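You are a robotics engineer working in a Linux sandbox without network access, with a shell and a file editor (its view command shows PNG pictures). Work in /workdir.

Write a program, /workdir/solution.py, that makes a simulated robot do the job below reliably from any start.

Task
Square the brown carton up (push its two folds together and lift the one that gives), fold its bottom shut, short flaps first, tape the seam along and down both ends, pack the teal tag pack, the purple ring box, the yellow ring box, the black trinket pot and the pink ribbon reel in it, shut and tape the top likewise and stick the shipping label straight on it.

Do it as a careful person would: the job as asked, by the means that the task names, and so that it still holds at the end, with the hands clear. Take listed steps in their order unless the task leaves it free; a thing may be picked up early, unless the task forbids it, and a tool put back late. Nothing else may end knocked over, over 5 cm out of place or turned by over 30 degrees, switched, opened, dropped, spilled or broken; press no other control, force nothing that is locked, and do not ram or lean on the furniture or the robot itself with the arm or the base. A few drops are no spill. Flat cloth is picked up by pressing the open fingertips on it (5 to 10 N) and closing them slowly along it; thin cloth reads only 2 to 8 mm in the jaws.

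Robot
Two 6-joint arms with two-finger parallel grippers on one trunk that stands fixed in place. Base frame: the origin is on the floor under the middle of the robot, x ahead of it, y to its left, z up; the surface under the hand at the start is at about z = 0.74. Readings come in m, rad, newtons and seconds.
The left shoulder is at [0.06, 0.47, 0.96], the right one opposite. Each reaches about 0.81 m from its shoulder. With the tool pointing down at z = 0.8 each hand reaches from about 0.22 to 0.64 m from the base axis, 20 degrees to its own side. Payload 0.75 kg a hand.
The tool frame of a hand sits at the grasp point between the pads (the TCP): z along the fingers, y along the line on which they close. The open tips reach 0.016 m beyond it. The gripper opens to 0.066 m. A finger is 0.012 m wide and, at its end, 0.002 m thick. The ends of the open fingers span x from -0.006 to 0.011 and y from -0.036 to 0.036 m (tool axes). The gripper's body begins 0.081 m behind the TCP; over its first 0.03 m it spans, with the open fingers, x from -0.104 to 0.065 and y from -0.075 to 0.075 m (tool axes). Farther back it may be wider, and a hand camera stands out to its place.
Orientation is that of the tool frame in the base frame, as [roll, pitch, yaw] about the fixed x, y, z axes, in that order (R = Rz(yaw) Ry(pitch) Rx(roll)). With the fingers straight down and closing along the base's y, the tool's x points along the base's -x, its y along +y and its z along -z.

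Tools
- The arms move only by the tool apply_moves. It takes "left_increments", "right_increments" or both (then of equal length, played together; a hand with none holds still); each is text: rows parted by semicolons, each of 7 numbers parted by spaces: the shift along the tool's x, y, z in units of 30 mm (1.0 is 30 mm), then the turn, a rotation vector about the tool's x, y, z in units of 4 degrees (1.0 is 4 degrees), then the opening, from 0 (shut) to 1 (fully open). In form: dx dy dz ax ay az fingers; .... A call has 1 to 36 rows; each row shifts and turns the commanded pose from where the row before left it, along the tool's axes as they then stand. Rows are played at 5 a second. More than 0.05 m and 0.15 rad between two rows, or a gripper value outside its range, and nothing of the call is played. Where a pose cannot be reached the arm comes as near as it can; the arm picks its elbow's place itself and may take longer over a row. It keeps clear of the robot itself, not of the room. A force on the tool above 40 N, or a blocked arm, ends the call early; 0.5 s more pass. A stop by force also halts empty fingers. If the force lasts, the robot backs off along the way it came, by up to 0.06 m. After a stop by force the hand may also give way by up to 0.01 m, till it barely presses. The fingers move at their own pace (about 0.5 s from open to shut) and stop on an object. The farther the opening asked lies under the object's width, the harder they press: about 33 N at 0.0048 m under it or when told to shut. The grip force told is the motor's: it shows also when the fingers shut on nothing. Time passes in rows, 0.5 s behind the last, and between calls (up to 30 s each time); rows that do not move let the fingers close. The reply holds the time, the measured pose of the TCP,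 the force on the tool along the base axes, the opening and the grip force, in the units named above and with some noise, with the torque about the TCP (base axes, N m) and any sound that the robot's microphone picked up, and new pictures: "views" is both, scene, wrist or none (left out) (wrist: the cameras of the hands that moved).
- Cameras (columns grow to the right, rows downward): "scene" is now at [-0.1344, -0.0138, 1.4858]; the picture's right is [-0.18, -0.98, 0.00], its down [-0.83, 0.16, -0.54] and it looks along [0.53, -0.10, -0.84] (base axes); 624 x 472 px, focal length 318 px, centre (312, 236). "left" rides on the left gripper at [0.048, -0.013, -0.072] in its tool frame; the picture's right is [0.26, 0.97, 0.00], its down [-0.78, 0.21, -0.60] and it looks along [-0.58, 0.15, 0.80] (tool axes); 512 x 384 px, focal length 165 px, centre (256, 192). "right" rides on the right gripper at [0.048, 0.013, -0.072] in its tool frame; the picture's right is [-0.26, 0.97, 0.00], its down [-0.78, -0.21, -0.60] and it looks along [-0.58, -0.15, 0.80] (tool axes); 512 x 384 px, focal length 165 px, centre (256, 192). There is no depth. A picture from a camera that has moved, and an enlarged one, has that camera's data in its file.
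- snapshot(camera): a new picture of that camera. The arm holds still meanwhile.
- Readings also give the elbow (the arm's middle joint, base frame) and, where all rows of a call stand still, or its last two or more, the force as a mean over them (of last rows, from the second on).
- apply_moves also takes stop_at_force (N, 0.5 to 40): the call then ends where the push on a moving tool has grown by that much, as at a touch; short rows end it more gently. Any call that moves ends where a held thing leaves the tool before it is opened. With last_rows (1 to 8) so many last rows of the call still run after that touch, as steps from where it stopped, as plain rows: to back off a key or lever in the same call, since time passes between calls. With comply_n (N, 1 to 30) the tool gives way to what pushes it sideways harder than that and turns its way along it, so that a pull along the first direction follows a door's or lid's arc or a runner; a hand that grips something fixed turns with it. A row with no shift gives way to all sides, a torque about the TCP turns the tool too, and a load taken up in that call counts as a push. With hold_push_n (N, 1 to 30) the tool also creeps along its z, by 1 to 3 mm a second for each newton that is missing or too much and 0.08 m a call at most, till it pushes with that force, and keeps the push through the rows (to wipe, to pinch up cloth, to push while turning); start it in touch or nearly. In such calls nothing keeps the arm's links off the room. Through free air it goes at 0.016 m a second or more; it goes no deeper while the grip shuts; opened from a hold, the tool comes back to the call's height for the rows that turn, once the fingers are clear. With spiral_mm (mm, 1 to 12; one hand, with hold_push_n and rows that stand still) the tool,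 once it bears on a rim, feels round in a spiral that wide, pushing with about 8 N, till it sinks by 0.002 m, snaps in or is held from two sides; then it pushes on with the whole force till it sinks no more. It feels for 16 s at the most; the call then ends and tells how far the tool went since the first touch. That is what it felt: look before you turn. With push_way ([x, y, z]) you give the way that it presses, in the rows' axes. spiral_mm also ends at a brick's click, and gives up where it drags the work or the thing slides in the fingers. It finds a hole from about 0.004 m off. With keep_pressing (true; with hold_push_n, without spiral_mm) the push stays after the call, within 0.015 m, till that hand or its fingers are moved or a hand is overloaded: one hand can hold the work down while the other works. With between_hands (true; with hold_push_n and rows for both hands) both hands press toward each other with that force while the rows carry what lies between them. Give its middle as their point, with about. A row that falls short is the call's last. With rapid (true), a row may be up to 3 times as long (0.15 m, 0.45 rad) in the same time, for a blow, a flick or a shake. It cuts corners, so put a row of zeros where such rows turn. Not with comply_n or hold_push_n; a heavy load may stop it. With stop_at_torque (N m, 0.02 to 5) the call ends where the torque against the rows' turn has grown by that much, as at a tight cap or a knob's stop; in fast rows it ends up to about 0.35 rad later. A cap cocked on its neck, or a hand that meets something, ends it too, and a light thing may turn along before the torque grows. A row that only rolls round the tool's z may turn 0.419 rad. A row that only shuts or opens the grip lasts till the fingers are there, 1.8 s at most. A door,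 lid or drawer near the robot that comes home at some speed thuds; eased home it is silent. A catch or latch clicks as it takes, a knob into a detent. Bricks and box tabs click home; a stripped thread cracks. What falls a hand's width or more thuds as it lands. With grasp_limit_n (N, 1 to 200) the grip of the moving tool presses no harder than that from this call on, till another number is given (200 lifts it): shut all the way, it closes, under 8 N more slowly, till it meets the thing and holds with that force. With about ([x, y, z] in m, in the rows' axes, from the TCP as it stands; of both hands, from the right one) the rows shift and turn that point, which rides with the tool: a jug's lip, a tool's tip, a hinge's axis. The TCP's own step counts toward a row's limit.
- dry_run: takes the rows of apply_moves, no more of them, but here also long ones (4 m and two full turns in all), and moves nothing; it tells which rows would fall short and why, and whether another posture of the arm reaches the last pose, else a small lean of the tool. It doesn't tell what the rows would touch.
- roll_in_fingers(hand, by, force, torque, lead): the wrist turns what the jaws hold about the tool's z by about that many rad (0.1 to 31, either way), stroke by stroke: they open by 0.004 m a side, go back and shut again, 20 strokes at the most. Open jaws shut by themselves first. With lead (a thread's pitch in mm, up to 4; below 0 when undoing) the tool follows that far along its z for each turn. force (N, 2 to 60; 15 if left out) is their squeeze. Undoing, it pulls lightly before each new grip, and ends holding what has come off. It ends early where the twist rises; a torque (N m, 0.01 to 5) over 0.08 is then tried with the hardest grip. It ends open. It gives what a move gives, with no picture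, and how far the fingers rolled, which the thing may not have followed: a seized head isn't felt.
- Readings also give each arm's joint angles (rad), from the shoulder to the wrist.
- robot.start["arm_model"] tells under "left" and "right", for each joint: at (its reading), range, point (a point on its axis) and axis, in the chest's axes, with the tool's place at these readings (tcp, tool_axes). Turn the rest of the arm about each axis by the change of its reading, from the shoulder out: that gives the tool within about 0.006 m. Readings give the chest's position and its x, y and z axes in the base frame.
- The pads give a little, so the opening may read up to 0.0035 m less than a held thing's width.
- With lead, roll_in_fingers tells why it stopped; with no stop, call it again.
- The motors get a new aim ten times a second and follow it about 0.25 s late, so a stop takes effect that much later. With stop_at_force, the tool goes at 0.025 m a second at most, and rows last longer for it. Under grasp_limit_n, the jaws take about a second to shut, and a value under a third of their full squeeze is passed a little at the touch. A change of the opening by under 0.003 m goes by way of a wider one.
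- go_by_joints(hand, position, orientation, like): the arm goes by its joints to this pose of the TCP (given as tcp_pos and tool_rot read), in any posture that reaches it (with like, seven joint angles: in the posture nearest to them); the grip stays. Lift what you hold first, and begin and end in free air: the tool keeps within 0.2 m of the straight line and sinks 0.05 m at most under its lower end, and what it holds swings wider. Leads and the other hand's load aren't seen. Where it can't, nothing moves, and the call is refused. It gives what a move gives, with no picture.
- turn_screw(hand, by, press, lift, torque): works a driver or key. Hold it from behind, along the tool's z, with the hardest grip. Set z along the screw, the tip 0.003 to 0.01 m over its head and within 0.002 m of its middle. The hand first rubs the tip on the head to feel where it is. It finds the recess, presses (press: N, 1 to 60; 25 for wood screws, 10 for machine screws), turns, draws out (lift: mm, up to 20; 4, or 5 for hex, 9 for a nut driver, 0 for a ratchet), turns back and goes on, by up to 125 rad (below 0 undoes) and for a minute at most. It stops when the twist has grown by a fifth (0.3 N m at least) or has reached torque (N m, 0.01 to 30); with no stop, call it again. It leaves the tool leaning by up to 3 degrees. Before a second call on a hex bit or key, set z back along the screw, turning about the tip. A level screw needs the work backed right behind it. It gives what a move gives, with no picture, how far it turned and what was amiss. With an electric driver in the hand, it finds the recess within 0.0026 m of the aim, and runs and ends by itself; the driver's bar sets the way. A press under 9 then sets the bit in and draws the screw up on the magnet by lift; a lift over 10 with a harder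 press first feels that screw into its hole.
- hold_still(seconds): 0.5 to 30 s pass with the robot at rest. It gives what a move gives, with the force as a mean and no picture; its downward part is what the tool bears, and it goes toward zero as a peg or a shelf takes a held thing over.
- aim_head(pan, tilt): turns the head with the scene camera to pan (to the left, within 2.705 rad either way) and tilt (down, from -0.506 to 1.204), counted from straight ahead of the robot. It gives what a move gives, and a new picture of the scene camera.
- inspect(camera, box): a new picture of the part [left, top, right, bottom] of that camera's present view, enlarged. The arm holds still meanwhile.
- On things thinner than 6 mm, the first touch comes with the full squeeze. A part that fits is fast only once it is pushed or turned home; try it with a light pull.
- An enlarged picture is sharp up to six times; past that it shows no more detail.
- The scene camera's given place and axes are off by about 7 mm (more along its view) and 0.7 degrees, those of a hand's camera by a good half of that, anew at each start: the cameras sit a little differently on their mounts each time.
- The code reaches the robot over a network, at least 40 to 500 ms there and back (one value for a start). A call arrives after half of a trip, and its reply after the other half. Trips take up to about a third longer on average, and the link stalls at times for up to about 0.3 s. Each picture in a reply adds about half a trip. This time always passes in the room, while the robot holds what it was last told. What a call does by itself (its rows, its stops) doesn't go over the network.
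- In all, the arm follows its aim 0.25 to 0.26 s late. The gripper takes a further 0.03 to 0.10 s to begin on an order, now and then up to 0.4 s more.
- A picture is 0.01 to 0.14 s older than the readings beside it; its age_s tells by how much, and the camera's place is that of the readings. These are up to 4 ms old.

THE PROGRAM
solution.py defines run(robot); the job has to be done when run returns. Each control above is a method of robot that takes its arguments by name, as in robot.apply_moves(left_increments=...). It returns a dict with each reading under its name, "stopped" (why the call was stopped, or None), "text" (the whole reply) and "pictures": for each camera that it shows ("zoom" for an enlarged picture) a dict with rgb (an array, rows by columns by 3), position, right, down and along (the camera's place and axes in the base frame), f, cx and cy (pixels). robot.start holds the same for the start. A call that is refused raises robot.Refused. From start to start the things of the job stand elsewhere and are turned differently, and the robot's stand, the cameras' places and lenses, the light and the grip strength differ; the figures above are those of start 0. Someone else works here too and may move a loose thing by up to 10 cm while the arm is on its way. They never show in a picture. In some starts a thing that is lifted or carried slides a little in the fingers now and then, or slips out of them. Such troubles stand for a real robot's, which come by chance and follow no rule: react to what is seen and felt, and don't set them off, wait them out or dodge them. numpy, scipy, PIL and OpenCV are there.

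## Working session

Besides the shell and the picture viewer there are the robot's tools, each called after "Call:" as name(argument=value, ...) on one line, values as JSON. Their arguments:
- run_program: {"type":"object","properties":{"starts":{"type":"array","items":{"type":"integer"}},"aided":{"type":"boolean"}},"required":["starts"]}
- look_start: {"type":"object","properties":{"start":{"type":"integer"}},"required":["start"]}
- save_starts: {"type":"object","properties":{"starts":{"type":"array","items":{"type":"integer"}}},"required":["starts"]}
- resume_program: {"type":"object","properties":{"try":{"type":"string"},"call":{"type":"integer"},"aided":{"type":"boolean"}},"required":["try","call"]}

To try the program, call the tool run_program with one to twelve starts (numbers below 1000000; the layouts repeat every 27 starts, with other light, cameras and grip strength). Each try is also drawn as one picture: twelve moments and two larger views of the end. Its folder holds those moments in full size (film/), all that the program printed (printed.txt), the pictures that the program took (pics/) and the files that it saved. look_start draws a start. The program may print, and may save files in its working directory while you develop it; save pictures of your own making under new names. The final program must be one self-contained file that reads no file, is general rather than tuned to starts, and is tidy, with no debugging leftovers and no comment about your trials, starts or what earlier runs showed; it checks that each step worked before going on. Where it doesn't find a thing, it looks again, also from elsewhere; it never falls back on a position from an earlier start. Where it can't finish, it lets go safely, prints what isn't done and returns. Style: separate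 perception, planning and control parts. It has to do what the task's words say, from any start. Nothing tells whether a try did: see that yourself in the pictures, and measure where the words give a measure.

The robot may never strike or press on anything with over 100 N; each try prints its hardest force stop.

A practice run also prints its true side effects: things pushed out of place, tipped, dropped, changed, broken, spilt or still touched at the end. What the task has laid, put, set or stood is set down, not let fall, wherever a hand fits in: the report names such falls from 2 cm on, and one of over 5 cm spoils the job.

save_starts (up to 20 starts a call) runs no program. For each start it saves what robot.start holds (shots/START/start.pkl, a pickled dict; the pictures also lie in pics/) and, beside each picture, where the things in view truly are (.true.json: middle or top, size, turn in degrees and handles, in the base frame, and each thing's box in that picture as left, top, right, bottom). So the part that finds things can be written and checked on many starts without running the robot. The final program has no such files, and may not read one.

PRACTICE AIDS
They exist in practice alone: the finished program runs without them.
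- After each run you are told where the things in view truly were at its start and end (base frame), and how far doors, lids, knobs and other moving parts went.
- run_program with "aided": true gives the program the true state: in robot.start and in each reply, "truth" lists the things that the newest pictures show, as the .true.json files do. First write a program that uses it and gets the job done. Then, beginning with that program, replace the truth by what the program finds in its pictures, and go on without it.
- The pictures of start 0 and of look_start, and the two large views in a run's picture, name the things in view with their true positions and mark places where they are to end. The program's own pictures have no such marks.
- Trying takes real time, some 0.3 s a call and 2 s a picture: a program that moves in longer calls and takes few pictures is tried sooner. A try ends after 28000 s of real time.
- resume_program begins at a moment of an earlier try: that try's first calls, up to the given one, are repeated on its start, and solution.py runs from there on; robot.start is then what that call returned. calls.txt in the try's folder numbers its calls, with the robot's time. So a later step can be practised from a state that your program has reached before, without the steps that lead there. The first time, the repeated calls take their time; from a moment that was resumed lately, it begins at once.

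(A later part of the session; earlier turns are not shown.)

```bash
cd /workdir && cat src/a_geom.py src/b_control.py
```

```text
import math

import cv2
import numpy as np
from scipy import ndimage, optimize, sparse
from scipy.spatial.transform import Rotation

# ======================================================================================
# Geometry and kinematics
# ======================================================================================

X, Y, Z = np.eye(3)
HANDS = ('left', 'right')
TABLE = 0.74
rad, deg = math.radians, math.degrees


class Trouble(Exception):
    """A step could not be done."""


def vec(*values):
    return np.array(values, float)


def unit(v):
    return np.asarray(v, float) / np.linalg.norm(v)


def turn(axis, angle):
    x, y, z = unit(axis)
    cross = np.array([[0, -z, y], [z, 0, -x], [-y, x, 0]])
    return np.eye(3) + math.sin(angle) * cross + (1 - math.cos(angle)) * cross @ cross


def rotvec(matrix):
    return Rotation.from_matrix(matrix).as_rotvec()


def wrap(angle, period=2 * math.pi):
    return (angle + period / 2) % period - period / 2


def heading(angle):
    return vec(math.cos(angle), math.sin(angle), 0)


def bearing(v):
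    return math.atan2(v[1], v[0])


class Pose:
    """A rigid frame: place p and axes R (columns)."""

    def __init__(self, p=(0, 0, 0), R=None):
        self.p = np.array(p, float)
        self.R = np.eye(3) if R is None else np.array(R, float)

    def __matmul__(self, other):
        return Pose(self.p + self.R @ other.p, self.R @ other.R)

    def __repr__(self):
        return 'Pose(%s, z=%s, y=%s)' % (self.p.round(4), self.R[:, 2].round(3), self.R[:, 1].round(3))

    def inv(self):
        return Pose(-self.R.T @ self.p, self.R.T)

    def at(self, *local):
        """Local point(s) in the outer frame."""
        return np.asarray(local[0] if len(local) == 1 else local, float) @ self.R.T + self.p

    def local(self, point):
        return (np.asarray(point, float) - self.p) @ self.R

    def shifted(self, shift):
        return Pose(self.p + shift, self.R)

    def turned(self, axis, angle, about=None):
        about = self.p if about is None else about
        R = turn(axis, angle)
        return Pose(about + R @ (self.p - about), R @ self.R)

    def toward(self, other, share):
        step = Rotation.from_rotvec(share * rotvec(self.R.T @ other.R)).as_matrix()
        return Pose(self.p + share * (other.p - self.p), self.R @ step)

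    def gap(self, other):
        return np.linalg.norm(other.p - self.p), np.linalg.norm(rotvec(self.R.T @ other.R))


def nudge(six):
    """The pose given by a shift and a rotation vector."""
    return Pose(six[:3], Rotation.from_rotvec(six[3:6]).as_matrix())


def tool_axes(fingers, closing):
    """Tool axes with z along `fingers` and y as near to `closing` as can be."""
    z = unit(fingers)
    y = unit(closing - z * (closing @ z))
    return np.column_stack([np.cross(y, z), y, z])


class ArmModel:
    """Closed-form kinematics of one arm, with the joints counted as on the right arm."""

    UPPER, FORE, HAND, CRANK = 0.3059, 0.300, 0.1997, 0.1965
    LOW = vec(-2.9, -1.73, 0.1, -2.9, -1.75, -2.9)
    HIGH = vec(2.9, 1.14, 3.0, 2.9, 2.1, 2.9)
    FLANGE = np.array([[0., 0, 1], [0, 1, 0], [-1, 0, 0]])

    def __init__(self, hand):
        side = -1 if hand == 'left' else 1
        self.shoulder = vec(0.06, -0.47 * side, 0.96)
        self.signs = vec(side, 1, 1, side, 1, side)

    def from_reading(self, angles):
        return np.delete(np.asarray(angles, float), 2) * self.signs

    def to_reading(self, q):
        return [float(a) for a in np.insert(q * self.signs, 2, 0.0)]

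    def links(self, q):
        """Elbow, wrist and tool pose at joint angles q."""
        waist = turn(Z, q[0])
        lean = q[1] + self.CRANK
        elbow = self.shoulder + self.UPPER * waist @ vec(math.sin(lean), 0, math.cos(lean))
        fore = waist @ turn(Y, q[1] + q[2] - math.pi / 2)
        wrist = elbow + self.FORE * fore[:, 0]
        R = fore @ turn(X, q[3]) @ turn(Y, q[4]) @ turn(X, q[5]) @ self.FLANGE
        return elbow, wrist, Pose(wrist + self.HAND * R[:, 2], R)

    def tool(self, q):
        return self.links(q)[2]

    def torques(self, q, force, point):
        """Joint torques that exert the force at a point given in the tool's frame."""
        here = self.tool(q).at(point)
        return np.array([(self.tool(q + step).at(point) - here) @ force / 1e-5 for step in 1e-5 * np.eye(6)])

    def postures(self, pose):
        """Both wrist postures that reach the pose (joint limits aside), or none."""
        d = pose.p - self.HAND * pose.R[:, 2] - self.shoulder
        span = np.linalg.norm(d)
        if not 0.03 < span < self.UPPER + self.FORE:
            return []
        inner = math.acos((self.UPPER ** 2 + span ** 2 - self.FORE ** 2) / (2 * self.UPPER * span))
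        knee = math.acos((self.UPPER ** 2 + self.FORE ** 2 - span ** 2) / (2 * self.UPPER * self.FORE))
        lean = math.atan2(math.hypot(d[0], d[1]), d[2]) - inner
        q0, q1, q2 = bearing(d), lean - self.CRANK, math.pi - knee + self.CRANK
        M = (turn(Z, q0) @ turn(Y, q1 + q2 - math.pi / 2)).T @ pose.R @ self.FLANGE.T
        bend = math.acos(np.clip(M[0, 0], -1, 1))
        q3, q5 = math.atan2(M[1, 0], -M[2, 0]), math.atan2(M[0, 1], M[0, 2])
        return [vec(q0, q1, q2, q3, bend, q5),
                vec(q0, q1, q2, wrap(q3 + math.pi), -bend, wrap(q5 + math.pi))]

    def margin(self, q):
        """How far (rad) the posture is from joint ends and from the stretched elbow."""
        return min(np.min(q - self.LOW), np.min(self.HIGH - q), q[2] - self.CRANK - 0.1)

    def solve(self, pose, near=None):
        """The posture nearest to `near` (else, where its joints allow, the one with the wrist bent forward), or None."""
        options = self.postures(pose)
        if not options:
            return None
        if near is None:
            return max(options, key=lambda q: min(self.margin(q), 0.2) + 0.01 * (q[4] > 0))
        options = [near + wrap(q - near) for q in options]
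        return min(options, key=lambda q: np.abs(q - near).sum())

    @staticmethod
    def stops(q, goal):
        """Postures on the way to the goal, such that the two rolls rest while the wrist is straight."""
        if q[4] * goal[4] >= 0:
            return [goal]
        crossing = q + (goal - q) * q[4] / (q[4] - goal[4])
        before, after = crossing.copy(), crossing.copy()
        before[4], after[4] = np.clip((q[4], goal[4]), -0.35, 0.35)
        return [before, after, goal]


ARMS = {hand: ArmModel(hand) for hand in HANDS}
# ======================================================================================
# Control: absolute moves on top of the robot's incremental rows
# ======================================================================================

FULL_OPENING = 0.066


class Arm:
    """One arm's state: where it is meant to be and what its motors were last told."""

    PLAY = vec(0.005, 0.011, 0.0085, 0.004, 0.0035, 0.006)  # how far each joint trails, by friction
    STIFFNESS = vec(80, 250, 250, 50, 80, 30)  # N m / rad
    PUSH_STEP = 4.0  # N a row
    STRAIGHT = 0.15  # rad; bent less, the wrist's two rolls cannot be told apart

    def __init__(self, hand, reading):
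        self.hand, self.model = hand, ARMS[hand]
        self.offsets = np.zeros(6)  # true joint angles less their readings
        self.lead = np.zeros(6)
        self.push = np.zeros(3)  # the force that the tool is to exert
        self.strain = np.zeros(6)  # what the joints are told beyond their place for that force
        self.opening = FULL_OPENING
        self.read(reading)
        self.anchor(1.0, self.joints)

    def read(self, reading):
        self.read_joints = self.model.from_reading(reading[self.hand + '_joint angles'])
        self.width = reading[self.hand + '_gripper_width']
        self.force = np.array(reading[self.hand + '_ft_force'])

    @property
    def joints(self):
        return self.read_joints + self.offsets

    @property
    def pose(self):
        return self.model.tool(self.joints)

    @property
    def aim(self):
        return self.model.tool(self.posture)

    def anchor(self, share, posture=None):
        """Take it that the present command stands for a posture this much nearer to the measured one."""
        posture = self.posture if posture is None else posture
        self.posture = self.model.solve(self.model.tool(posture).toward(self.pose, share), self.joints)
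        if self.posture is None:
            self.posture = self.joints
        self.command = self.model.tool(self.posture - self.offsets + self.lead + self.strain)

    def plan(self, poses):
        """The postures along the poses; raises where one is out of reach.

        Where the wrist comes nearly straight, the joints go evenly from the posture before to the one after.
        """
        postures, skipped = [self.posture], 0
        for k, pose in enumerate(poses):
            last = postures[-1]
            q = self.model.solve(pose, last)
            if q is not None and abs(q[4]) < self.STRAIGHT and k < len(poses) - 1:
                skipped += 1
                continue
            if q is None or self.model.margin(q) < 0:
                raise Trouble('the %s hand cannot reach %s %s' % (self.hand, pose, q))
            postures += [last + (q - last) * (i + 1) / (skipped + 1) for i in range(skipped + 1)]
            skipped = 0
        return postures[1:]

    def row(self, posture, opening, push):
        """The increment that takes the arm to the posture, each joint led by its play."""
        self.lead = np.clip(self.lead + 8 * (posture - self.posture), -self.PLAY, self.PLAY)
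        change = push - self.push
        self.push = self.push + change * min(1.0, self.PUSH_STEP / max(np.linalg.norm(change), 1e-9))
        self.strain = self.model.torques(posture, self.push, np.zeros(3)) / self.STIFFNESS
        command = self.model.tool(posture - self.offsets + self.lead + self.strain)
        step = self.command.inv() @ command
        self.posture, self.command, self.opening = posture, command, opening
        values = [*(step.p / 0.03), *(rotvec(step.R) / rad(4)), np.clip(opening / FULL_OPENING, 0, 1)]
        return ' '.join('%.4f' % v for v in values)


class Driver:
    """Plays paths of true, absolute tool poses with one or both arms."""

    ROW_TIME, MAX_ROWS = 0.2, 36

    def __init__(self, robot):
        self.robot = robot
        self.reading = robot.start
        self.arms = {hand: Arm(hand, robot.start) for hand in HANDS}
        self.left, self.right = self.arms['left'], self.arms['right']

    def call(self, name, **arguments):
        reply = getattr(self.robot, name)(**arguments)
        if 'left_joint angles' in reply:
            self.reading = reply
            for arm in self.arms.values():
                arm.read(reply)
        return reply

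    def play(self, paths, free=(), **options):
        """Play {hand: [(posture, opening, push), ...]}, one a row. Returns why it was stopped, or None.

        The hands in `free` touch nothing at the end, so their miss there corrects later commands.
        """
        easing = max((math.ceil(np.linalg.norm(self.arms[hand].push) / Arm.PUSH_STEP) for hand in free), default=0)
        paths = {hand: [(self.arms[hand].posture, self.arms[hand].opening, path[0][2])] * easing + path
                 for hand, path in paths.items()}
        count = max(max(len(path), math.ceil(np.linalg.norm(path[-1][2] - self.arms[hand].push) / Arm.PUSH_STEP))
                    for hand, path in paths.items())
        for first in range(0, count, self.MAX_ROWS):
            rows = range(first, min(count, first + self.MAX_ROWS))
            texts = {hand + '_increments': '; '.join(self.arms[hand].row(*path[min(k, len(path) - 1)]) for k in rows)
                     for hand, path in paths.items()}
            for key, why in self.call('dry_run', **texts).items():
                if key.endswith('would fall short') and why:
                    raise Trouble('the %s: %s' % (key, why))
            stopped = self.call('apply_moves', views='none', **texts, **options)['stopped']
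            if stopped:
                for hand in paths:
                    self.arms[hand].lead[:] = self.arms[hand].strain[:] = self.arms[hand].push[:] = 0
                    self.arms[hand].anchor(1.0)
                return stopped
        for hand in free:
            arm = self.arms[hand]
            miss = arm.pose.gap(arm.aim)[0]
            if miss > 0.018: print('  MISS', hand, round(miss, 3), arm.aim.p, self.reading['text'][:300])  # DEV
            arm.anchor(0.6 if miss < 0.02 else 1.0)
        return None

    def move(self, goals, speed=0.12, spin=0.55, rest=0, push={}, **options):
        """Move the hands in step along straight legs: {hand: pose or [pose or (pose, opening), ...]}."""
        legs = {}
        for hand, points in goals.items():
            opening, legs[hand] = self.arms[hand].opening, []
            for point in points if isinstance(points, list) else [points]:
                pose, opening = point if isinstance(point, tuple) else (point, opening)
                legs[hand].append((pose, opening))
        steps = {hand: [] for hand in goals}
        last = {hand: self.arms[hand].aim for hand in goals}
        for k in range(max(len(leg) for leg in legs.values())):
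            now = {hand: leg[min(k, len(leg) - 1)] for hand, leg in legs.items()}
            gaps = [last[hand].gap(pose) for hand, (pose, _) in now.items()]
            rows = max(1, *(math.ceil(max(d / speed, a / spin) / self.ROW_TIME - 1e-6) for d, a in gaps))
            for hand, (pose, opening) in now.items():
                steps[hand] += [(last[hand].toward(pose, (i + 1) / rows), opening) for i in range(rows)]
                last[hand] = pose
        paths = {}
        for hand, path in steps.items():
            poses, openings = zip(*path, *[path[-1]] * rest)
            paths[hand] = [(q, opening, push.get(hand, np.zeros(3))) for q, opening in zip(self.arms[hand].plan(poses), openings)]
        return self.play(paths, **options)

    def go(self, goals, **options):
        """Like move, for paths that end in free air."""
        return self.move(goals, free=tuple(goals), **options)

    def settle(self, goals, tolerance=0.002, tries=2):
        """Correct the hands, in free air, until they stand at the goals."""
        for _ in range(tries):
            off = {hand: goal for hand, goal in goals.items() if self.arms[hand].pose.gap(goal)[0] > tolerance}
            if not off:
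                break
            for hand in off:
                self.arms[hand].anchor(0.6)
            self.go(off)

    def grip(self, hand, width, **options):
        arm = self.arms[hand]
        self.play({hand: [(arm.posture, width, arm.push)]}, **options)
        return arm.width

    def glide(self, goals, speed=0.17, spin=0.55):
        """Go through free air along straight lines in joint space: {hand: pose, posture or a list of them}."""
        paths = {}
        for hand, points in goals.items():
            arm = self.arms[hand]
            q, paths[hand] = arm.posture, []
            for point in points if isinstance(points, list) else [points]:
                goal = arm.model.solve(point) if isinstance(point, Pose) else point
                if goal is None or arm.model.margin(goal) < 0:
                    raise Trouble('the %s hand cannot reach %s %s' % (hand, point, goal))
                for stop in arm.model.stops(q, goal):
                    fine = [arm.model.tool(q + (stop - q) * s) for s in np.linspace(0, 1, 21)]
                    seconds = 20 * max(max(d / speed, a / spin) for d, a in map(Pose.gap, fine, fine[1:]))
                    rows = max(1, math.ceil(max(seconds, np.abs(stop - q).max() / (2 * spin)) / self.ROW_TIME))
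                    paths[hand] += [(q + (stop - q) * (i + 1) / rows, arm.opening, np.zeros(3)) for i in range(rows)]
                    q = stop
        return self.play(paths, free=tuple(goals))
```

```bash
cd /workdir && cat src/c_cameras.py src/p_job.py src/y_common.py src/z_dev.py build.py
```

```text
# ======================================================================================
# Perception: pictures, and the calibration of cameras and joints against one another
# ======================================================================================

class Picture:
    """An image with the pose (x right, y down, z along) and lens of the camera that took it."""

    def __init__(self, rgb, pose, f, centre):
        self.rgb, self.pose, self.f, self.centre = rgb, pose, f, np.array(centre, float)

    @classmethod
    def given(cls, data):
        axes = Rotation.from_matrix(np.column_stack([data['right'], data['down'], data['along']]))
        return cls(np.asarray(data['rgb']), Pose(data['position'], axes.as_matrix()), data['f'],
                   (data['cx'], data['cy']))

    def pixels(self, points):
        """Where the points show; far outside the image for those behind the camera."""
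        local = self.pose.local(points)
        return self.centre + self.f * local[..., :2] / np.maximum(local[..., 2:], 1e-3)

    def rays(self, pixels):
        flat = (np.asarray(pixels, float) - self.centre) / self.f
        return np.concatenate([flat, np.ones_like(flat[..., :1])], -1) @ self.pose.R.T

    def on_level(self, pixels, height):
        rays = self.rays(pixels)
        return self.pose.p + rays * (height - self.pose.p[2]) / rays[..., 2:]

    def shows(self, points, border=2):
        pixels = self.pixels(points)
        return np.all((pixels > border) & (pixels < np.array(self.rgb.shape[1::-1]) - border), -1)

    def sample(self, points):
        """Colours at an image-shaped array of points."""
        pixels = np.clip(self.pixels(points) - 0.5, -10, 5000).astype(np.float32)
        return cv2.remap(self.rgb, pixels[..., 0], pixels[..., 1], cv2.INTER_LINEAR, borderMode=cv2.BORDER_REPLICATE)


def grid(frame, xs, ys, step):
    """Points on a frame's x-y plane: x along the columns, y down the rows."""
    x, y = np.meshgrid(np.arange(*xs, step), np.arange(*ys, step))
    return frame.at(np.stack([x, y, np.zeros_like(x)], -1))


class Features:
    """SIFT features of a picture, taken after warping it onto a plane so that all views look alike."""

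    STEP = 0.0012

    def __init__(self, picture, points):
        grey = cv2.cvtColor(picture.sample(points), cv2.COLOR_RGB2GRAY)
        keys, codes = cv2.SIFT_create(600, contrastThreshold=0.02).detectAndCompute(
            grey, picture.shows(points, 4).astype(np.uint8))
        small = [i for i, key in enumerate(keys) if key.size < 14]
        self.spots = np.array([keys[i].pt for i in small], np.float32).reshape(-1, 2)
        self.angles = np.array([keys[i].angle for i in small])
        self.sizes = np.array([keys[i].size for i in small])
        if small:
            self.codes = np.sqrt(codes[small] / codes[small].sum(1, keepdims=True))
            places = points[0, 0] + self.spots @ np.array([points[0, 1] - points[0, 0], points[1, 0] - points[0, 0]])
            self.flat = (picture.pixels(places) - picture.centre) / picture.f

    def matches(self, other, slack):
        """Index pairs of features that look alike and agree with one plane to within `slack`."""
        if min(len(self.spots), len(other.spots)) < 8:
            return []
        unlike = 2 - 2 * self.codes @ other.codes.T
        i, j = np.nonzero(unlike < 0.32)
        fits = ((np.linalg.norm(self.spots[i] - other.spots[j], axis=1) < 0.09 / self.STEP)
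                & (np.abs(wrap(self.angles[i] - other.angles[j], 360)) < 25)
                & (np.abs(np.log(self.sizes[i] / other.sizes[j])) < 0.4))
        table = np.full(unlike.shape, 4, np.float32)
        table[i[fits], j[fits]] = unlike[i[fits], j[fits]]
        i, j = np.arange(len(table)), table.argmin(1)
        best, second = np.partition(table, 1, axis=1)[:, :2].T
        clear = (table.argmin(0)[j] == i) & (best < 0.16) & (best < 0.5 * second)
        i, j = i[clear], j[clear]
        if len(i) < 8:
            return []
        agree = cv2.findHomography(self.spots[i], other.spots[j], cv2.RANSAC, slack / self.STEP)[1]
        return list(zip(i[agree[:, 0] > 0], j[agree[:, 0] > 0])) if agree is not None and agree.sum() >= 7 else []


def feature_tracks(pictures):
    """Sightings of points common to several pictures: (picture index, track index, ray slopes)."""
    upright = Pose((0.63, 0, TABLE), tool_axes(vec(0.87, 0, -0.5), vec(-0.5, 0, -0.87)))
    level = Pose((0, 0, TABLE + 0.015), tool_axes(-Z, -X))
    planes = [(grid(upright, (-0.25, 0.5), (-0.42, 0.06), Features.STEP), 0.003),
              (grid(level, (-0.38, 0.6), (-0.72, -0.2), Features.STEP), 0.01)]
    sightings, links = {}, []
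    for plane, (points, slack) in enumerate(planes):
        found = [Features(picture, points) for picture in pictures]
        for a, b in zip(*np.triu_indices(len(found), 1)):
            for pair in found[a].matches(found[b], slack):
                keys = [(view, plane, *found[view].flat[k].round(5)) for view, k in zip((a, b), pair)]
                links.append([sightings.setdefault(key, len(sightings)) for key in keys])
    if not links:
        raise Trouble('the cameras see nothing in common')
    graph = sparse.coo_matrix((np.ones(len(links)), np.transpose(links)), shape=(len(sightings),) * 2)
    track = sparse.csgraph.connected_components(graph, directed=False)[1]
    table = np.array(list(sightings))
    view = table[:, 0].astype(int)
    length = np.bincount(track)
    distinct = np.bincount(np.unique(np.c_[track, view], axis=0)[:, 0])
    keep = ((length >= 3) & (length == distinct))[track]
    return view[keep], np.unique(track[keep], return_inverse=True)[1], table[keep, 2:]


class Calibration:
    """Joint offsets and camera mounts, found by making the rays of all cameras meet."""

    SPREAD = np.r_[np.tile([0.03] * 6 + [0.004] * 3 + [0.008] * 3, 2), [0.007] * 3, [0.012] * 3]

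    def __init__(self, values=None):
        self.values = np.zeros(len(self.SPREAD)) if values is None else values

    def offsets(self, hand):
        return self.values[12 * HANDS.index(hand):][:6]

    def true_pose(self, camera, given, read_joints):
        """Where a camera truly stood that was reported at `given`."""
        if camera == 'scene':
            return given @ nudge(self.values[24:])
        model = ARMS[camera]
        mount = model.tool(read_joints).inv() @ given @ nudge(self.values[12 * HANDS.index(camera) + 6:])
        return model.tool(read_joints + self.offsets(camera)) @ mount

    @classmethod
    def fit(cls, shots):
        """shots: [(camera, picture as given, joint readings)]. Returns the fit and its doubt (m) at the tools."""
        view, track, flat = feature_tracks([picture for _, picture, _ in shots])
        bearings = np.c_[flat, np.ones(len(flat))] / np.sqrt(1 + (flat ** 2).sum(1, keepdims=True))
        gather = sparse.csr_matrix((np.ones(len(track)), (track, np.arange(len(track)))))
        weight = np.ones(len(track))

        def misses(values):
            poses = [cls(values).true_pose(camera, picture.pose, q) for camera, picture, q in shots]
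            origin = np.array([pose.p for pose in poses])[view]
            ray = np.einsum('nij,nj->ni', np.array([pose.R for pose in poses])[view], bearings)
            across = (np.eye(3) - ray[:, :, None] * ray[:, None, :]) * weight[:, None, None]
            normal = (gather @ across.reshape(-1, 9)).reshape(-1, 3, 3) + 1e-6 * np.eye(3)
            pull = gather @ np.einsum('nij,nj->ni', across, origin) + 1e-6 * vec(0.6, 0, 0.8)
            seen = np.linalg.solve(normal, pull[..., None])[track, :, 0] - origin
            return np.cross(ray, seen) / np.linalg.norm(seen, axis=1, keepdims=True)

        def costs(values):
            return np.r_[(misses(values) * np.sqrt(weight)[:, None]).ravel() / 0.004, values / cls.SPREAD]

        values = np.zeros(len(cls.SPREAD))
        for _ in range(10):
            now = costs(values)
            slopes = np.transpose([(costs(values + step) - now) / 1e-6 for step in 1e-6 * np.eye(len(values))])
            values = values - np.linalg.lstsq(slopes, now, rcond=None)[0]
            miss = np.linalg.norm(misses(values), axis=1)
            weight = 1 / (1 + (miss / (2 * np.median(miss))) ** 2)
        spread = np.sqrt(np.diag(np.linalg.inv(slopes.T @ slopes)))
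        print('calibration', len(track), np.bincount(view), np.median(miss), (values * 1000).round(0), (spread * 1000).round(1))  # DEV
        return cls(values), 0.4 * spread[[0, 1, 2, 12, 13, 14]].max() + np.median(miss)


class Eyes:
    """Takes pictures whose camera poses are the true ones."""

    def __init__(self, driver):
        self.driver = driver
        self.calibration = Calibration()
        self.head = None

    def aim_head(self, pan, tilt):
        self.head = Picture.given(self.driver.call('aim_head', pan=pan, tilt=tilt)['pictures']['scene'])

    def raw(self, camera, box=None):
        """A shot as the robot reports it: (camera, picture, joint readings)."""
        if box is None:
            data = self.driver.call('snapshot', camera=camera)['pictures'][camera]
        else:
            data = self.driver.call('inspect', camera=camera, box=box)['pictures']['zoom']
        joints = self.driver.arms[camera].read_joints if camera in HANDS else None
        return camera, Picture.given(data), joints

    def corrected(self, shot):
        camera, picture, joints = shot
        return Picture(picture.rgb, self.calibration.true_pose(camera, picture.pose, joints), picture.f,
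                       picture.centre)

    def look(self, camera):
        return self.corrected(self.raw(camera))

    def box_around(self, point, radius):
        """The part of the head camera's view that holds a ball, shaped like the whole view."""
        head = self.corrected(('scene', self.head, None))
        size = np.array(head.rgb.shape[1::-1])
        half = np.minimum(size / size[1] * head.f * radius / head.pose.local(point)[2], size / 2)
        middle = np.clip(head.pixels(point), half, size - half)
        return [int(round(v)) for v in (*(middle - half), *(middle + half))]

    def zoom(self, point, radius):
        """An enlarged picture of the head camera around a point."""
        return self.corrected(self.raw('scene', self.box_around(point, radius)))


# ======================================================================================
# The job
# ======================================================================================

MIRROR = {'right': vec(1, 1, 1, 1, 1, 1), 'left': vec(-1, 1, 1, -1, 1, -1)}
PARKED = vec(-0.25, -0.70, 2.25, 0, 1.5, -0.25)
SURVEY = [vec(0.70, 0.30, 1.55, 0.0, 1.05, 0.15), vec(0.90, 0.35, 1.60, -0.83, 1.40, -0.05),
          vec(1.28, 0.08, 1.95, -0.80, 1.35, 0.72), vec(1.33, -0.10, 2.10, -0.90, 1.12, 2.30),
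          vec(0.55, -0.22, 2.36, -0.80, 0.45, 0.90), vec(-0.07, -0.62, 2.44, 0.78, 1.10, -0.30)]


def park(driver, hands=HANDS):
    driver.glide({hand: PARKED * MIRROR[hand] for hand in hands})


def calibrate(driver, eyes):
    eyes.aim_head(-0.12, 0.88)
    shots = []
    for posture in SURVEY:
        driver.glide({hand: posture * MIRROR[hand] for hand in HANDS})
        driver.call('hold_still', seconds=0.5)
        shots += [eyes.raw(hand) for hand in HANDS]
    park(driver)
    for point, radius in (((0.7, -0.1, 0.87), 0.17), ((0.47, 0.17, 0.77), 0.17), ((0.45, -0.3, 0.76), 0.22)):
        shots.append(eyes.raw('scene', eyes.box_around(vec(*point), radius)))
    eyes.calibration, doubt = Calibration.fit(shots)
    for hand, arm in driver.arms.items():
        arm.offsets = eyes.calibration.offsets(hand)
        arm.anchor(0.0, arm.posture + arm.offsets)
    return shots


def held(th, side, splay, r=0.042, oblique=20, along=0.0, flip=1):
    """tool pose, in the standing tube's frame, pinching a long flap"""
    t, s, o = rad(th), rad(splay), rad(oblique)
    e = vec(0, side * math.sin(s), math.cos(s))
    crease = vec(side * 0.075 * math.cos(t) + along, side * (0.075 * math.sin(t) + 0.0017), 0.165)
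    return Pose(crease + r * e, tool_axes(-e * math.cos(o) + X * math.sin(o), flip * np.cross(e, X)))
def lying(C, th):
    """standing-type frame of the tube that lies with its front wall in frame C"""
    u, v = C.R[:, 0], C.R[:, 1]; t = rad(th)
    return Pose(C.at(0.075 * math.cos(t), 0.12, 0.0034 + 0.075 * math.sin(t)), np.column_stack([-u, -Z, -v]))
def raised(C, th, tilt, yaw, centre):
    """the lying tube tilted up about its far edge, yawed, with the middle of its walls over centre"""
    S = lying(C, th).turned(C.R[:, 0], -rad(tilt), C.at(0, 0.12, 0)).turned(Z, rad(yaw))
    return S.shifted((centre - S.at(0, 0, 0.12)) * vec(1, 1, 0))
def truebox():
    """standing frame (origin on the table, x along the seam, away from the robot) from the truth"""
    t = LAST['brown carton inside']; yaw = wrap(rad(t['yaw']), math.pi)
    return Pose(vec(*t['top'][:2], TABLE), turn(Z, yaw))
def shortpose(S, hand, out, up, crease=0.165, tau=22):
    """shut finger tips `out` beyond the crease of this hand's end wall and `up` above it"""
    e = 1 if hand == 'right' else -1
    return S @ tip(vec(e * (0.111 + out), 0, crease + up), vec(0, e * math.sin(rad(tau)), -math.cos(rad(tau))), -e * X, x=0.001)
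def shortarc(S, hand, a, r=0.055, **k):
    k.setdefault('tau', np.interp(a, (70, 135), (23, 15))); a = rad(a); t = 0.005
    return shortpose(S, hand, -r * math.sin(a) + t * math.cos(a), r * math.cos(a) + t * math.sin(a), **k)
def post(hand, P): return max(ARMS[hand].postures(P), key=lambda q: q[4])
def brace(S, depth, gap=0.0, crease=0.165, tau=57):
    """right hand with its tips `depth` below the crease and `gap` from the inside of the left wall"""
    return tip(S.at(0, 0.0735 - gap, crease - depth), *axes(tau, 90, -90, S.R[:, 0]), x=-0.006)
def longarc(S, hand, a, x=0.0, r=0.058, crease=0.165):
    e = 1 if hand == 'left' else -1; tau = np.interp(a, (55, 90), (70, 52)); a = rad(a); t = 0.004
    return tip(S.at(x, e * (0.0755 - r * math.sin(a) + t * math.cos(a)), crease + r * math.cos(a) + t * math.sin(a)), *axes(tau, -90 * e, -90, S.R[:, 0]), x=0.004)
def straddle(S, x, up, crease=0.165):
    return lowtip(S.at(x, 0, crease + 0.005 + up), axes(45, -45, -90, S.R[:, 0]), 0.066)
def gunpose(S, x, z, g):
    ex = S.R @ vec(math.cos(rad(g)), 0, math.sin(rad(g))); ez = -S.R[:, 1]
    return Pose(S.at(x, 0, z), np.column_stack([ex, np.cross(ez, ex), ez]))
GRIP = Pose((-0.183, 0.035, -0.007), tool_axes(vec(math.cos(rad(58)), 0, -math.sin(rad(58))), Y))
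def wedge(S, a, s=0.02, crease=0.165, tau=10, y=-0.035, wide=0.0):
    """right hand's pose and opening with the short flaps at angle a lying against the backs of its fingers"""
    a = rad(a)
    P = tip(S.at(0, y, crease + 0.075 * math.cos(a)), *axes(tau, 90, 90, S.R[:, 0]))
    return P.shifted(s * P.R[:, 2]), min(0.066, 2 * (0.11 - 0.075 * math.sin(a) - 0.002 - 0.38 * s) + wide)
def pin(S, x, up, crease=0.165):
    return lowtip(S.at(x, 0.045, crease + 0.004 + up), axes(58, -90, -90, S.R[:, 0]), 0.066)
class Taper:
    def __init__(s, d, S, hold, c=0.165): s.d, s.S, s.hold, s.c = d, S, hold, c; s.ex = S.R[:, 0]
    def say(s, tag):
        d, S = s.d, s.S; g = truegun(d.right.pose @ s.hold); m = S.local((d.right.pose @ s.hold).p) - s.c * Z
        print(tag, m.round(3), g and (S.local(g.p) - s.c * Z).round(3), 'F', d.right.force.round(), round(d.right.width * 1000, 1), *[LAST['brown carton inside'][k] for k in ('top', 'yaw')], *[t for n, t in TRUTH.items() if 'tape' in n and 'gun' not in n], *[l[:80] for l in d.reading['text'].split('\n') if 'sound' in l or 'hear' in l])
    def G(s, x, z, g): return gunpose(s.S, x, s.c + z, g) @ s.hold.inv()
    def step(s, x, z, g, fx=0, fz=0, speed=0.03, **k):
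        s.d.move({'right': s.G(x, z, g)}, speed=speed, push={'right': (5 + fz) * Z + fx * s.ex}, **k); s.say('%.3f %.3f %d (%d %d)' % (x, z, g, fx, fz))
# ---- development helpers (not part of the final program) ----
import pickle, base64, time
np.set_printoptions(precision=4, suppress=True, linewidth=200)
TRUTH = {}; LAST = {}
def T(name): return TRUTH.get(name)
def angs():
    return ' '.join('%s=%d' % (''.join(w[0] for w in t['name'].split()[2:]), round(t['now'])) for t in TRUTH.values() if 'now' in t and (abs(t['now']) >= 1 or 'wall' in t['name']))
def show(d, tag, hands=HANDS):
    c = T('brown carton inside')
    print('[%s] #%d' % (tag, d.robot.n), ' | '.join('%s %s e%s F%s w%.1f' % (h[0], d.arms[h].pose.p.round(3), ((d.arms[h].pose.p - d.arms[h].aim.p) * 1000).round(0), d.arms[h].force.round(0), d.arms[h].width * 1000) for h in hands),
          angs(), (c['top'], c['yaw']) if c else '', (d.reading.get('stopped') or '')[:50], *[l[:80] for l in d.reading['text'].split('\n') if 'sound' in l or 'hear' in l])
LOG = []
class Counting:
    def __init__(self, robot, n=0):
        self._r = robot; self.n = n; self.start = robot.start; self.Refused = robot.Refused
        self.note(robot.start)
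    def note(self, r):
        if r.get('truth') is not None:
            TRUTH.clear(); TRUTH.update({t['name']: t for t in r['truth']}); LAST.update(TRUTH)
    def __getattr__(self, name):
        f = getattr(self._r, name)
        def g(**k):
            self.n += 1
            r = f(**k); self.note(r)
            return r
        return g
def plain(x):
    if isinstance(x, Pose): return ('Pose', x.p, x.R)
    if isinstance(x, dict): return {k: plain(v) for k, v in x.items()}
    if isinstance(x, list): return [plain(v) for v in x]
    return x
def unplain(x):
    if isinstance(x, tuple) and len(x) == 3 and isinstance(x[0], str) and x[0] == 'Pose': return Pose(x[1], x[2])
    if isinstance(x, dict): return {k: unplain(v) for k, v in x.items()}
    if isinstance(x, list): return [unplain(v) for v in x]
    return x
def checkpoint(d, eyes, tag, **extra):
    h = eyes.head
    st = dict(n=d.robot.n, arms={k: {f: getattr(a, f) for f in ('offsets', 'lead', 'push', 'strain', 'opening', 'posture', 'command')} for k, a in d.arms.items()},
              cal=eyes.calibration.values, head=(h.rgb.shape[:2] + (0,), h.pose.p, h.pose.R, h.f, h.centre),
              reading={k: v for k, v in d.reading.items() if k != 'pictures'}, extra=extra)
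    pickle.dump(plain(st), open('ck_%s.pkl' % tag, 'wb'))
    print('CHECKPOINT', tag, 'call', d.robot.n, 't', d.reading['time'])
def begin(robot):
    if RESUME is None:
        d = Driver(Counting(robot)); eyes = Eyes(d); d.shots = calibrate(d, eyes); checkpoint(d, eyes, 'cal')
        return d, eyes, {}
    st = unplain(pickle.loads(base64.b64decode(RESUME)))
    c = Counting(robot, st['n']); c.start = st['reading']; c.note(st['reading'])
    d = Driver(c); eyes = Eyes(d)
    for k, a in st['arms'].items(): vars(d.arms[k]).update(a)
    eyes.calibration = Calibration(st['cal']); s, p, R, f, ce = st['head']; eyes.head = Picture(np.zeros(s), Pose(p, R), f, ce)
    return d, eyes, st['extra']
def keep(pic, name):
    pickle.dump((pic.rgb, pic.pose.p, pic.pose.R, pic.f, pic.centre), open('%s.pic' % name, 'wb'))
    cv2.imwrite('%s.png' % name, pic.rgb[..., ::-1]); return pic
def loadpic(path):
    rgb, p, R, f, c = pickle.load(open(path, 'rb')); return Picture(rgb, Pose(p, R), f, c)
def truegun(guess):
    """true gun frame (origin roller centre) from truth"""
    t = T('red tape gun')
    if t is None: return None
    c = np.array(t['centre']); h = np.array(t['handles'][0])
    def res(w):
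        R = Rotation.from_rotvec(w).as_matrix() @ guess.R
        return [*((R @ vec(-0.093, -0.018, 0) - (h - c)) / 0.0005), (deg(math.acos(np.clip(R[2, 2], -1, 1))) - t['tilt']) / 0.3,
                deg(wrap(bearing(R[:, 0]) - rad(t['yaw']))) * math.hypot(R[0, 0], R[1, 0]) / 0.3, *(w * 2)]
    s = optimize.least_squares(res, np.zeros(3) + 1e-3)
    R = Rotation.from_rotvec(s.x).as_matrix() @ guess.R
    if s.cost > 10: print('  (truegun cost %.1f)' % s.cost)
    return Pose(c - R @ vec(-0.142, 0.051, 0), R)
def gs(G):
    return 'roller %s x %s axis %s' % (G.p, G.R[:, 0].round(3), G.R[:, 2].round(3))
def chk(hand, poses, q=None):
    A = ARMS[hand]; out = []
    for P in poses:
        q = A.solve(P, q)
        out.append(None if q is None else (np.degrees(q).round(0), round(A.margin(q), 2)))
    return out
def trueflat():
    if T('brown carton'):
        t = T('brown carton'); u = heading(rad(t['yaw'])); return Pose(vec(*t['centre'][:2], TABLE), np.column_stack([u, np.cross(Z, u), Z]))
    t = LAST['brown carton inside']; u = heading(rad(t['yaw'])); v = np.cross(Z, u)
    return Pose(vec(*t['top'][:2], TABLE) + 0.04 * v, np.column_stack([u, v, Z]))
def tip(point, fingers, closing, x=0.0025, y=0):
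    R = tool_axes(fingers, closing); return Pose(point - R @ vec(x, y, 0.016), R)
def lean(hand, point, tau):
    """finger direction leaning tau degrees away from the shoulder"""
    r = unit((point - ARMS[hand].shoulder) * vec(1, 1, 0))
    return r * math.sin(rad(tau)) - Z * math.cos(rad(tau)), np.cross(Z, r)
def dry(d, paths):
    texts = {}
    for h, poses in paths.items():
        last = d.arms[h].command; rows = []
        for P in poses:
            s = last.inv() @ P; last = P
            rows.append(' '.join('%.4f' % v for v in [*(s.p / 0.03), *(rotvec(s.R) / rad(4)), d.arms[h].opening / FULL_OPENING]))
        texts[h + '_increments'] = '; '.join(rows)
    return d.robot.dry_run(**texts)
def axes(tau, psi, roll, base=X):
    """fingers lean tau toward heading psi from base; roll 0 = closing in the vertical plane (y forward-up)"""
    w = turn(Z, rad(psi)) @ base; f = w * math.sin(rad(tau)) - Z * math.cos(rad(tau))
    return f, turn(f, rad(roll)) @ (w * math.cos(rad(tau)) + Z * math.sin(rad(tau)))
def lowtip(point, fc, opening=0):
    R = tool_axes(*fc); g = opening / 2
    cs = np.array([[x, y, .016] for x in (-.006, .008) for y in (-g - .002, g + .002)]); z = (cs @ R.T)[:, 2]
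    return Pose(point - R @ cs[z < z.min() + 0.001].mean(0), R)
def A(n):
    if n == 'wall':
        return next((a for a in (A('left wall'), A('right wall'), A('back wall') and 180 - A('back wall')) if a is not None), None)
    return (T('brown carton ' + n) or {}).get('now')
#!/usr/bin/env python3
"""build.py exp/x.py [runs/NNN/ck_tag.pkl]  -> solution.py (dev build)"""
import sys,glob,base64
src=''.join(open(f).read() for f in sorted(glob.glob('/workdir/src/*.py')))
res=None
if len(sys.argv)>2:
    res=base64.b64encode(open(glob.glob(sys.argv[2])[0],'rb').read()).decode()
src+='\nRESUME = %r\n'%res+open(sys.argv[1]).read()
open('/workdir/solution.py','w').write(src)
compile(src,'solution.py','exec')
```

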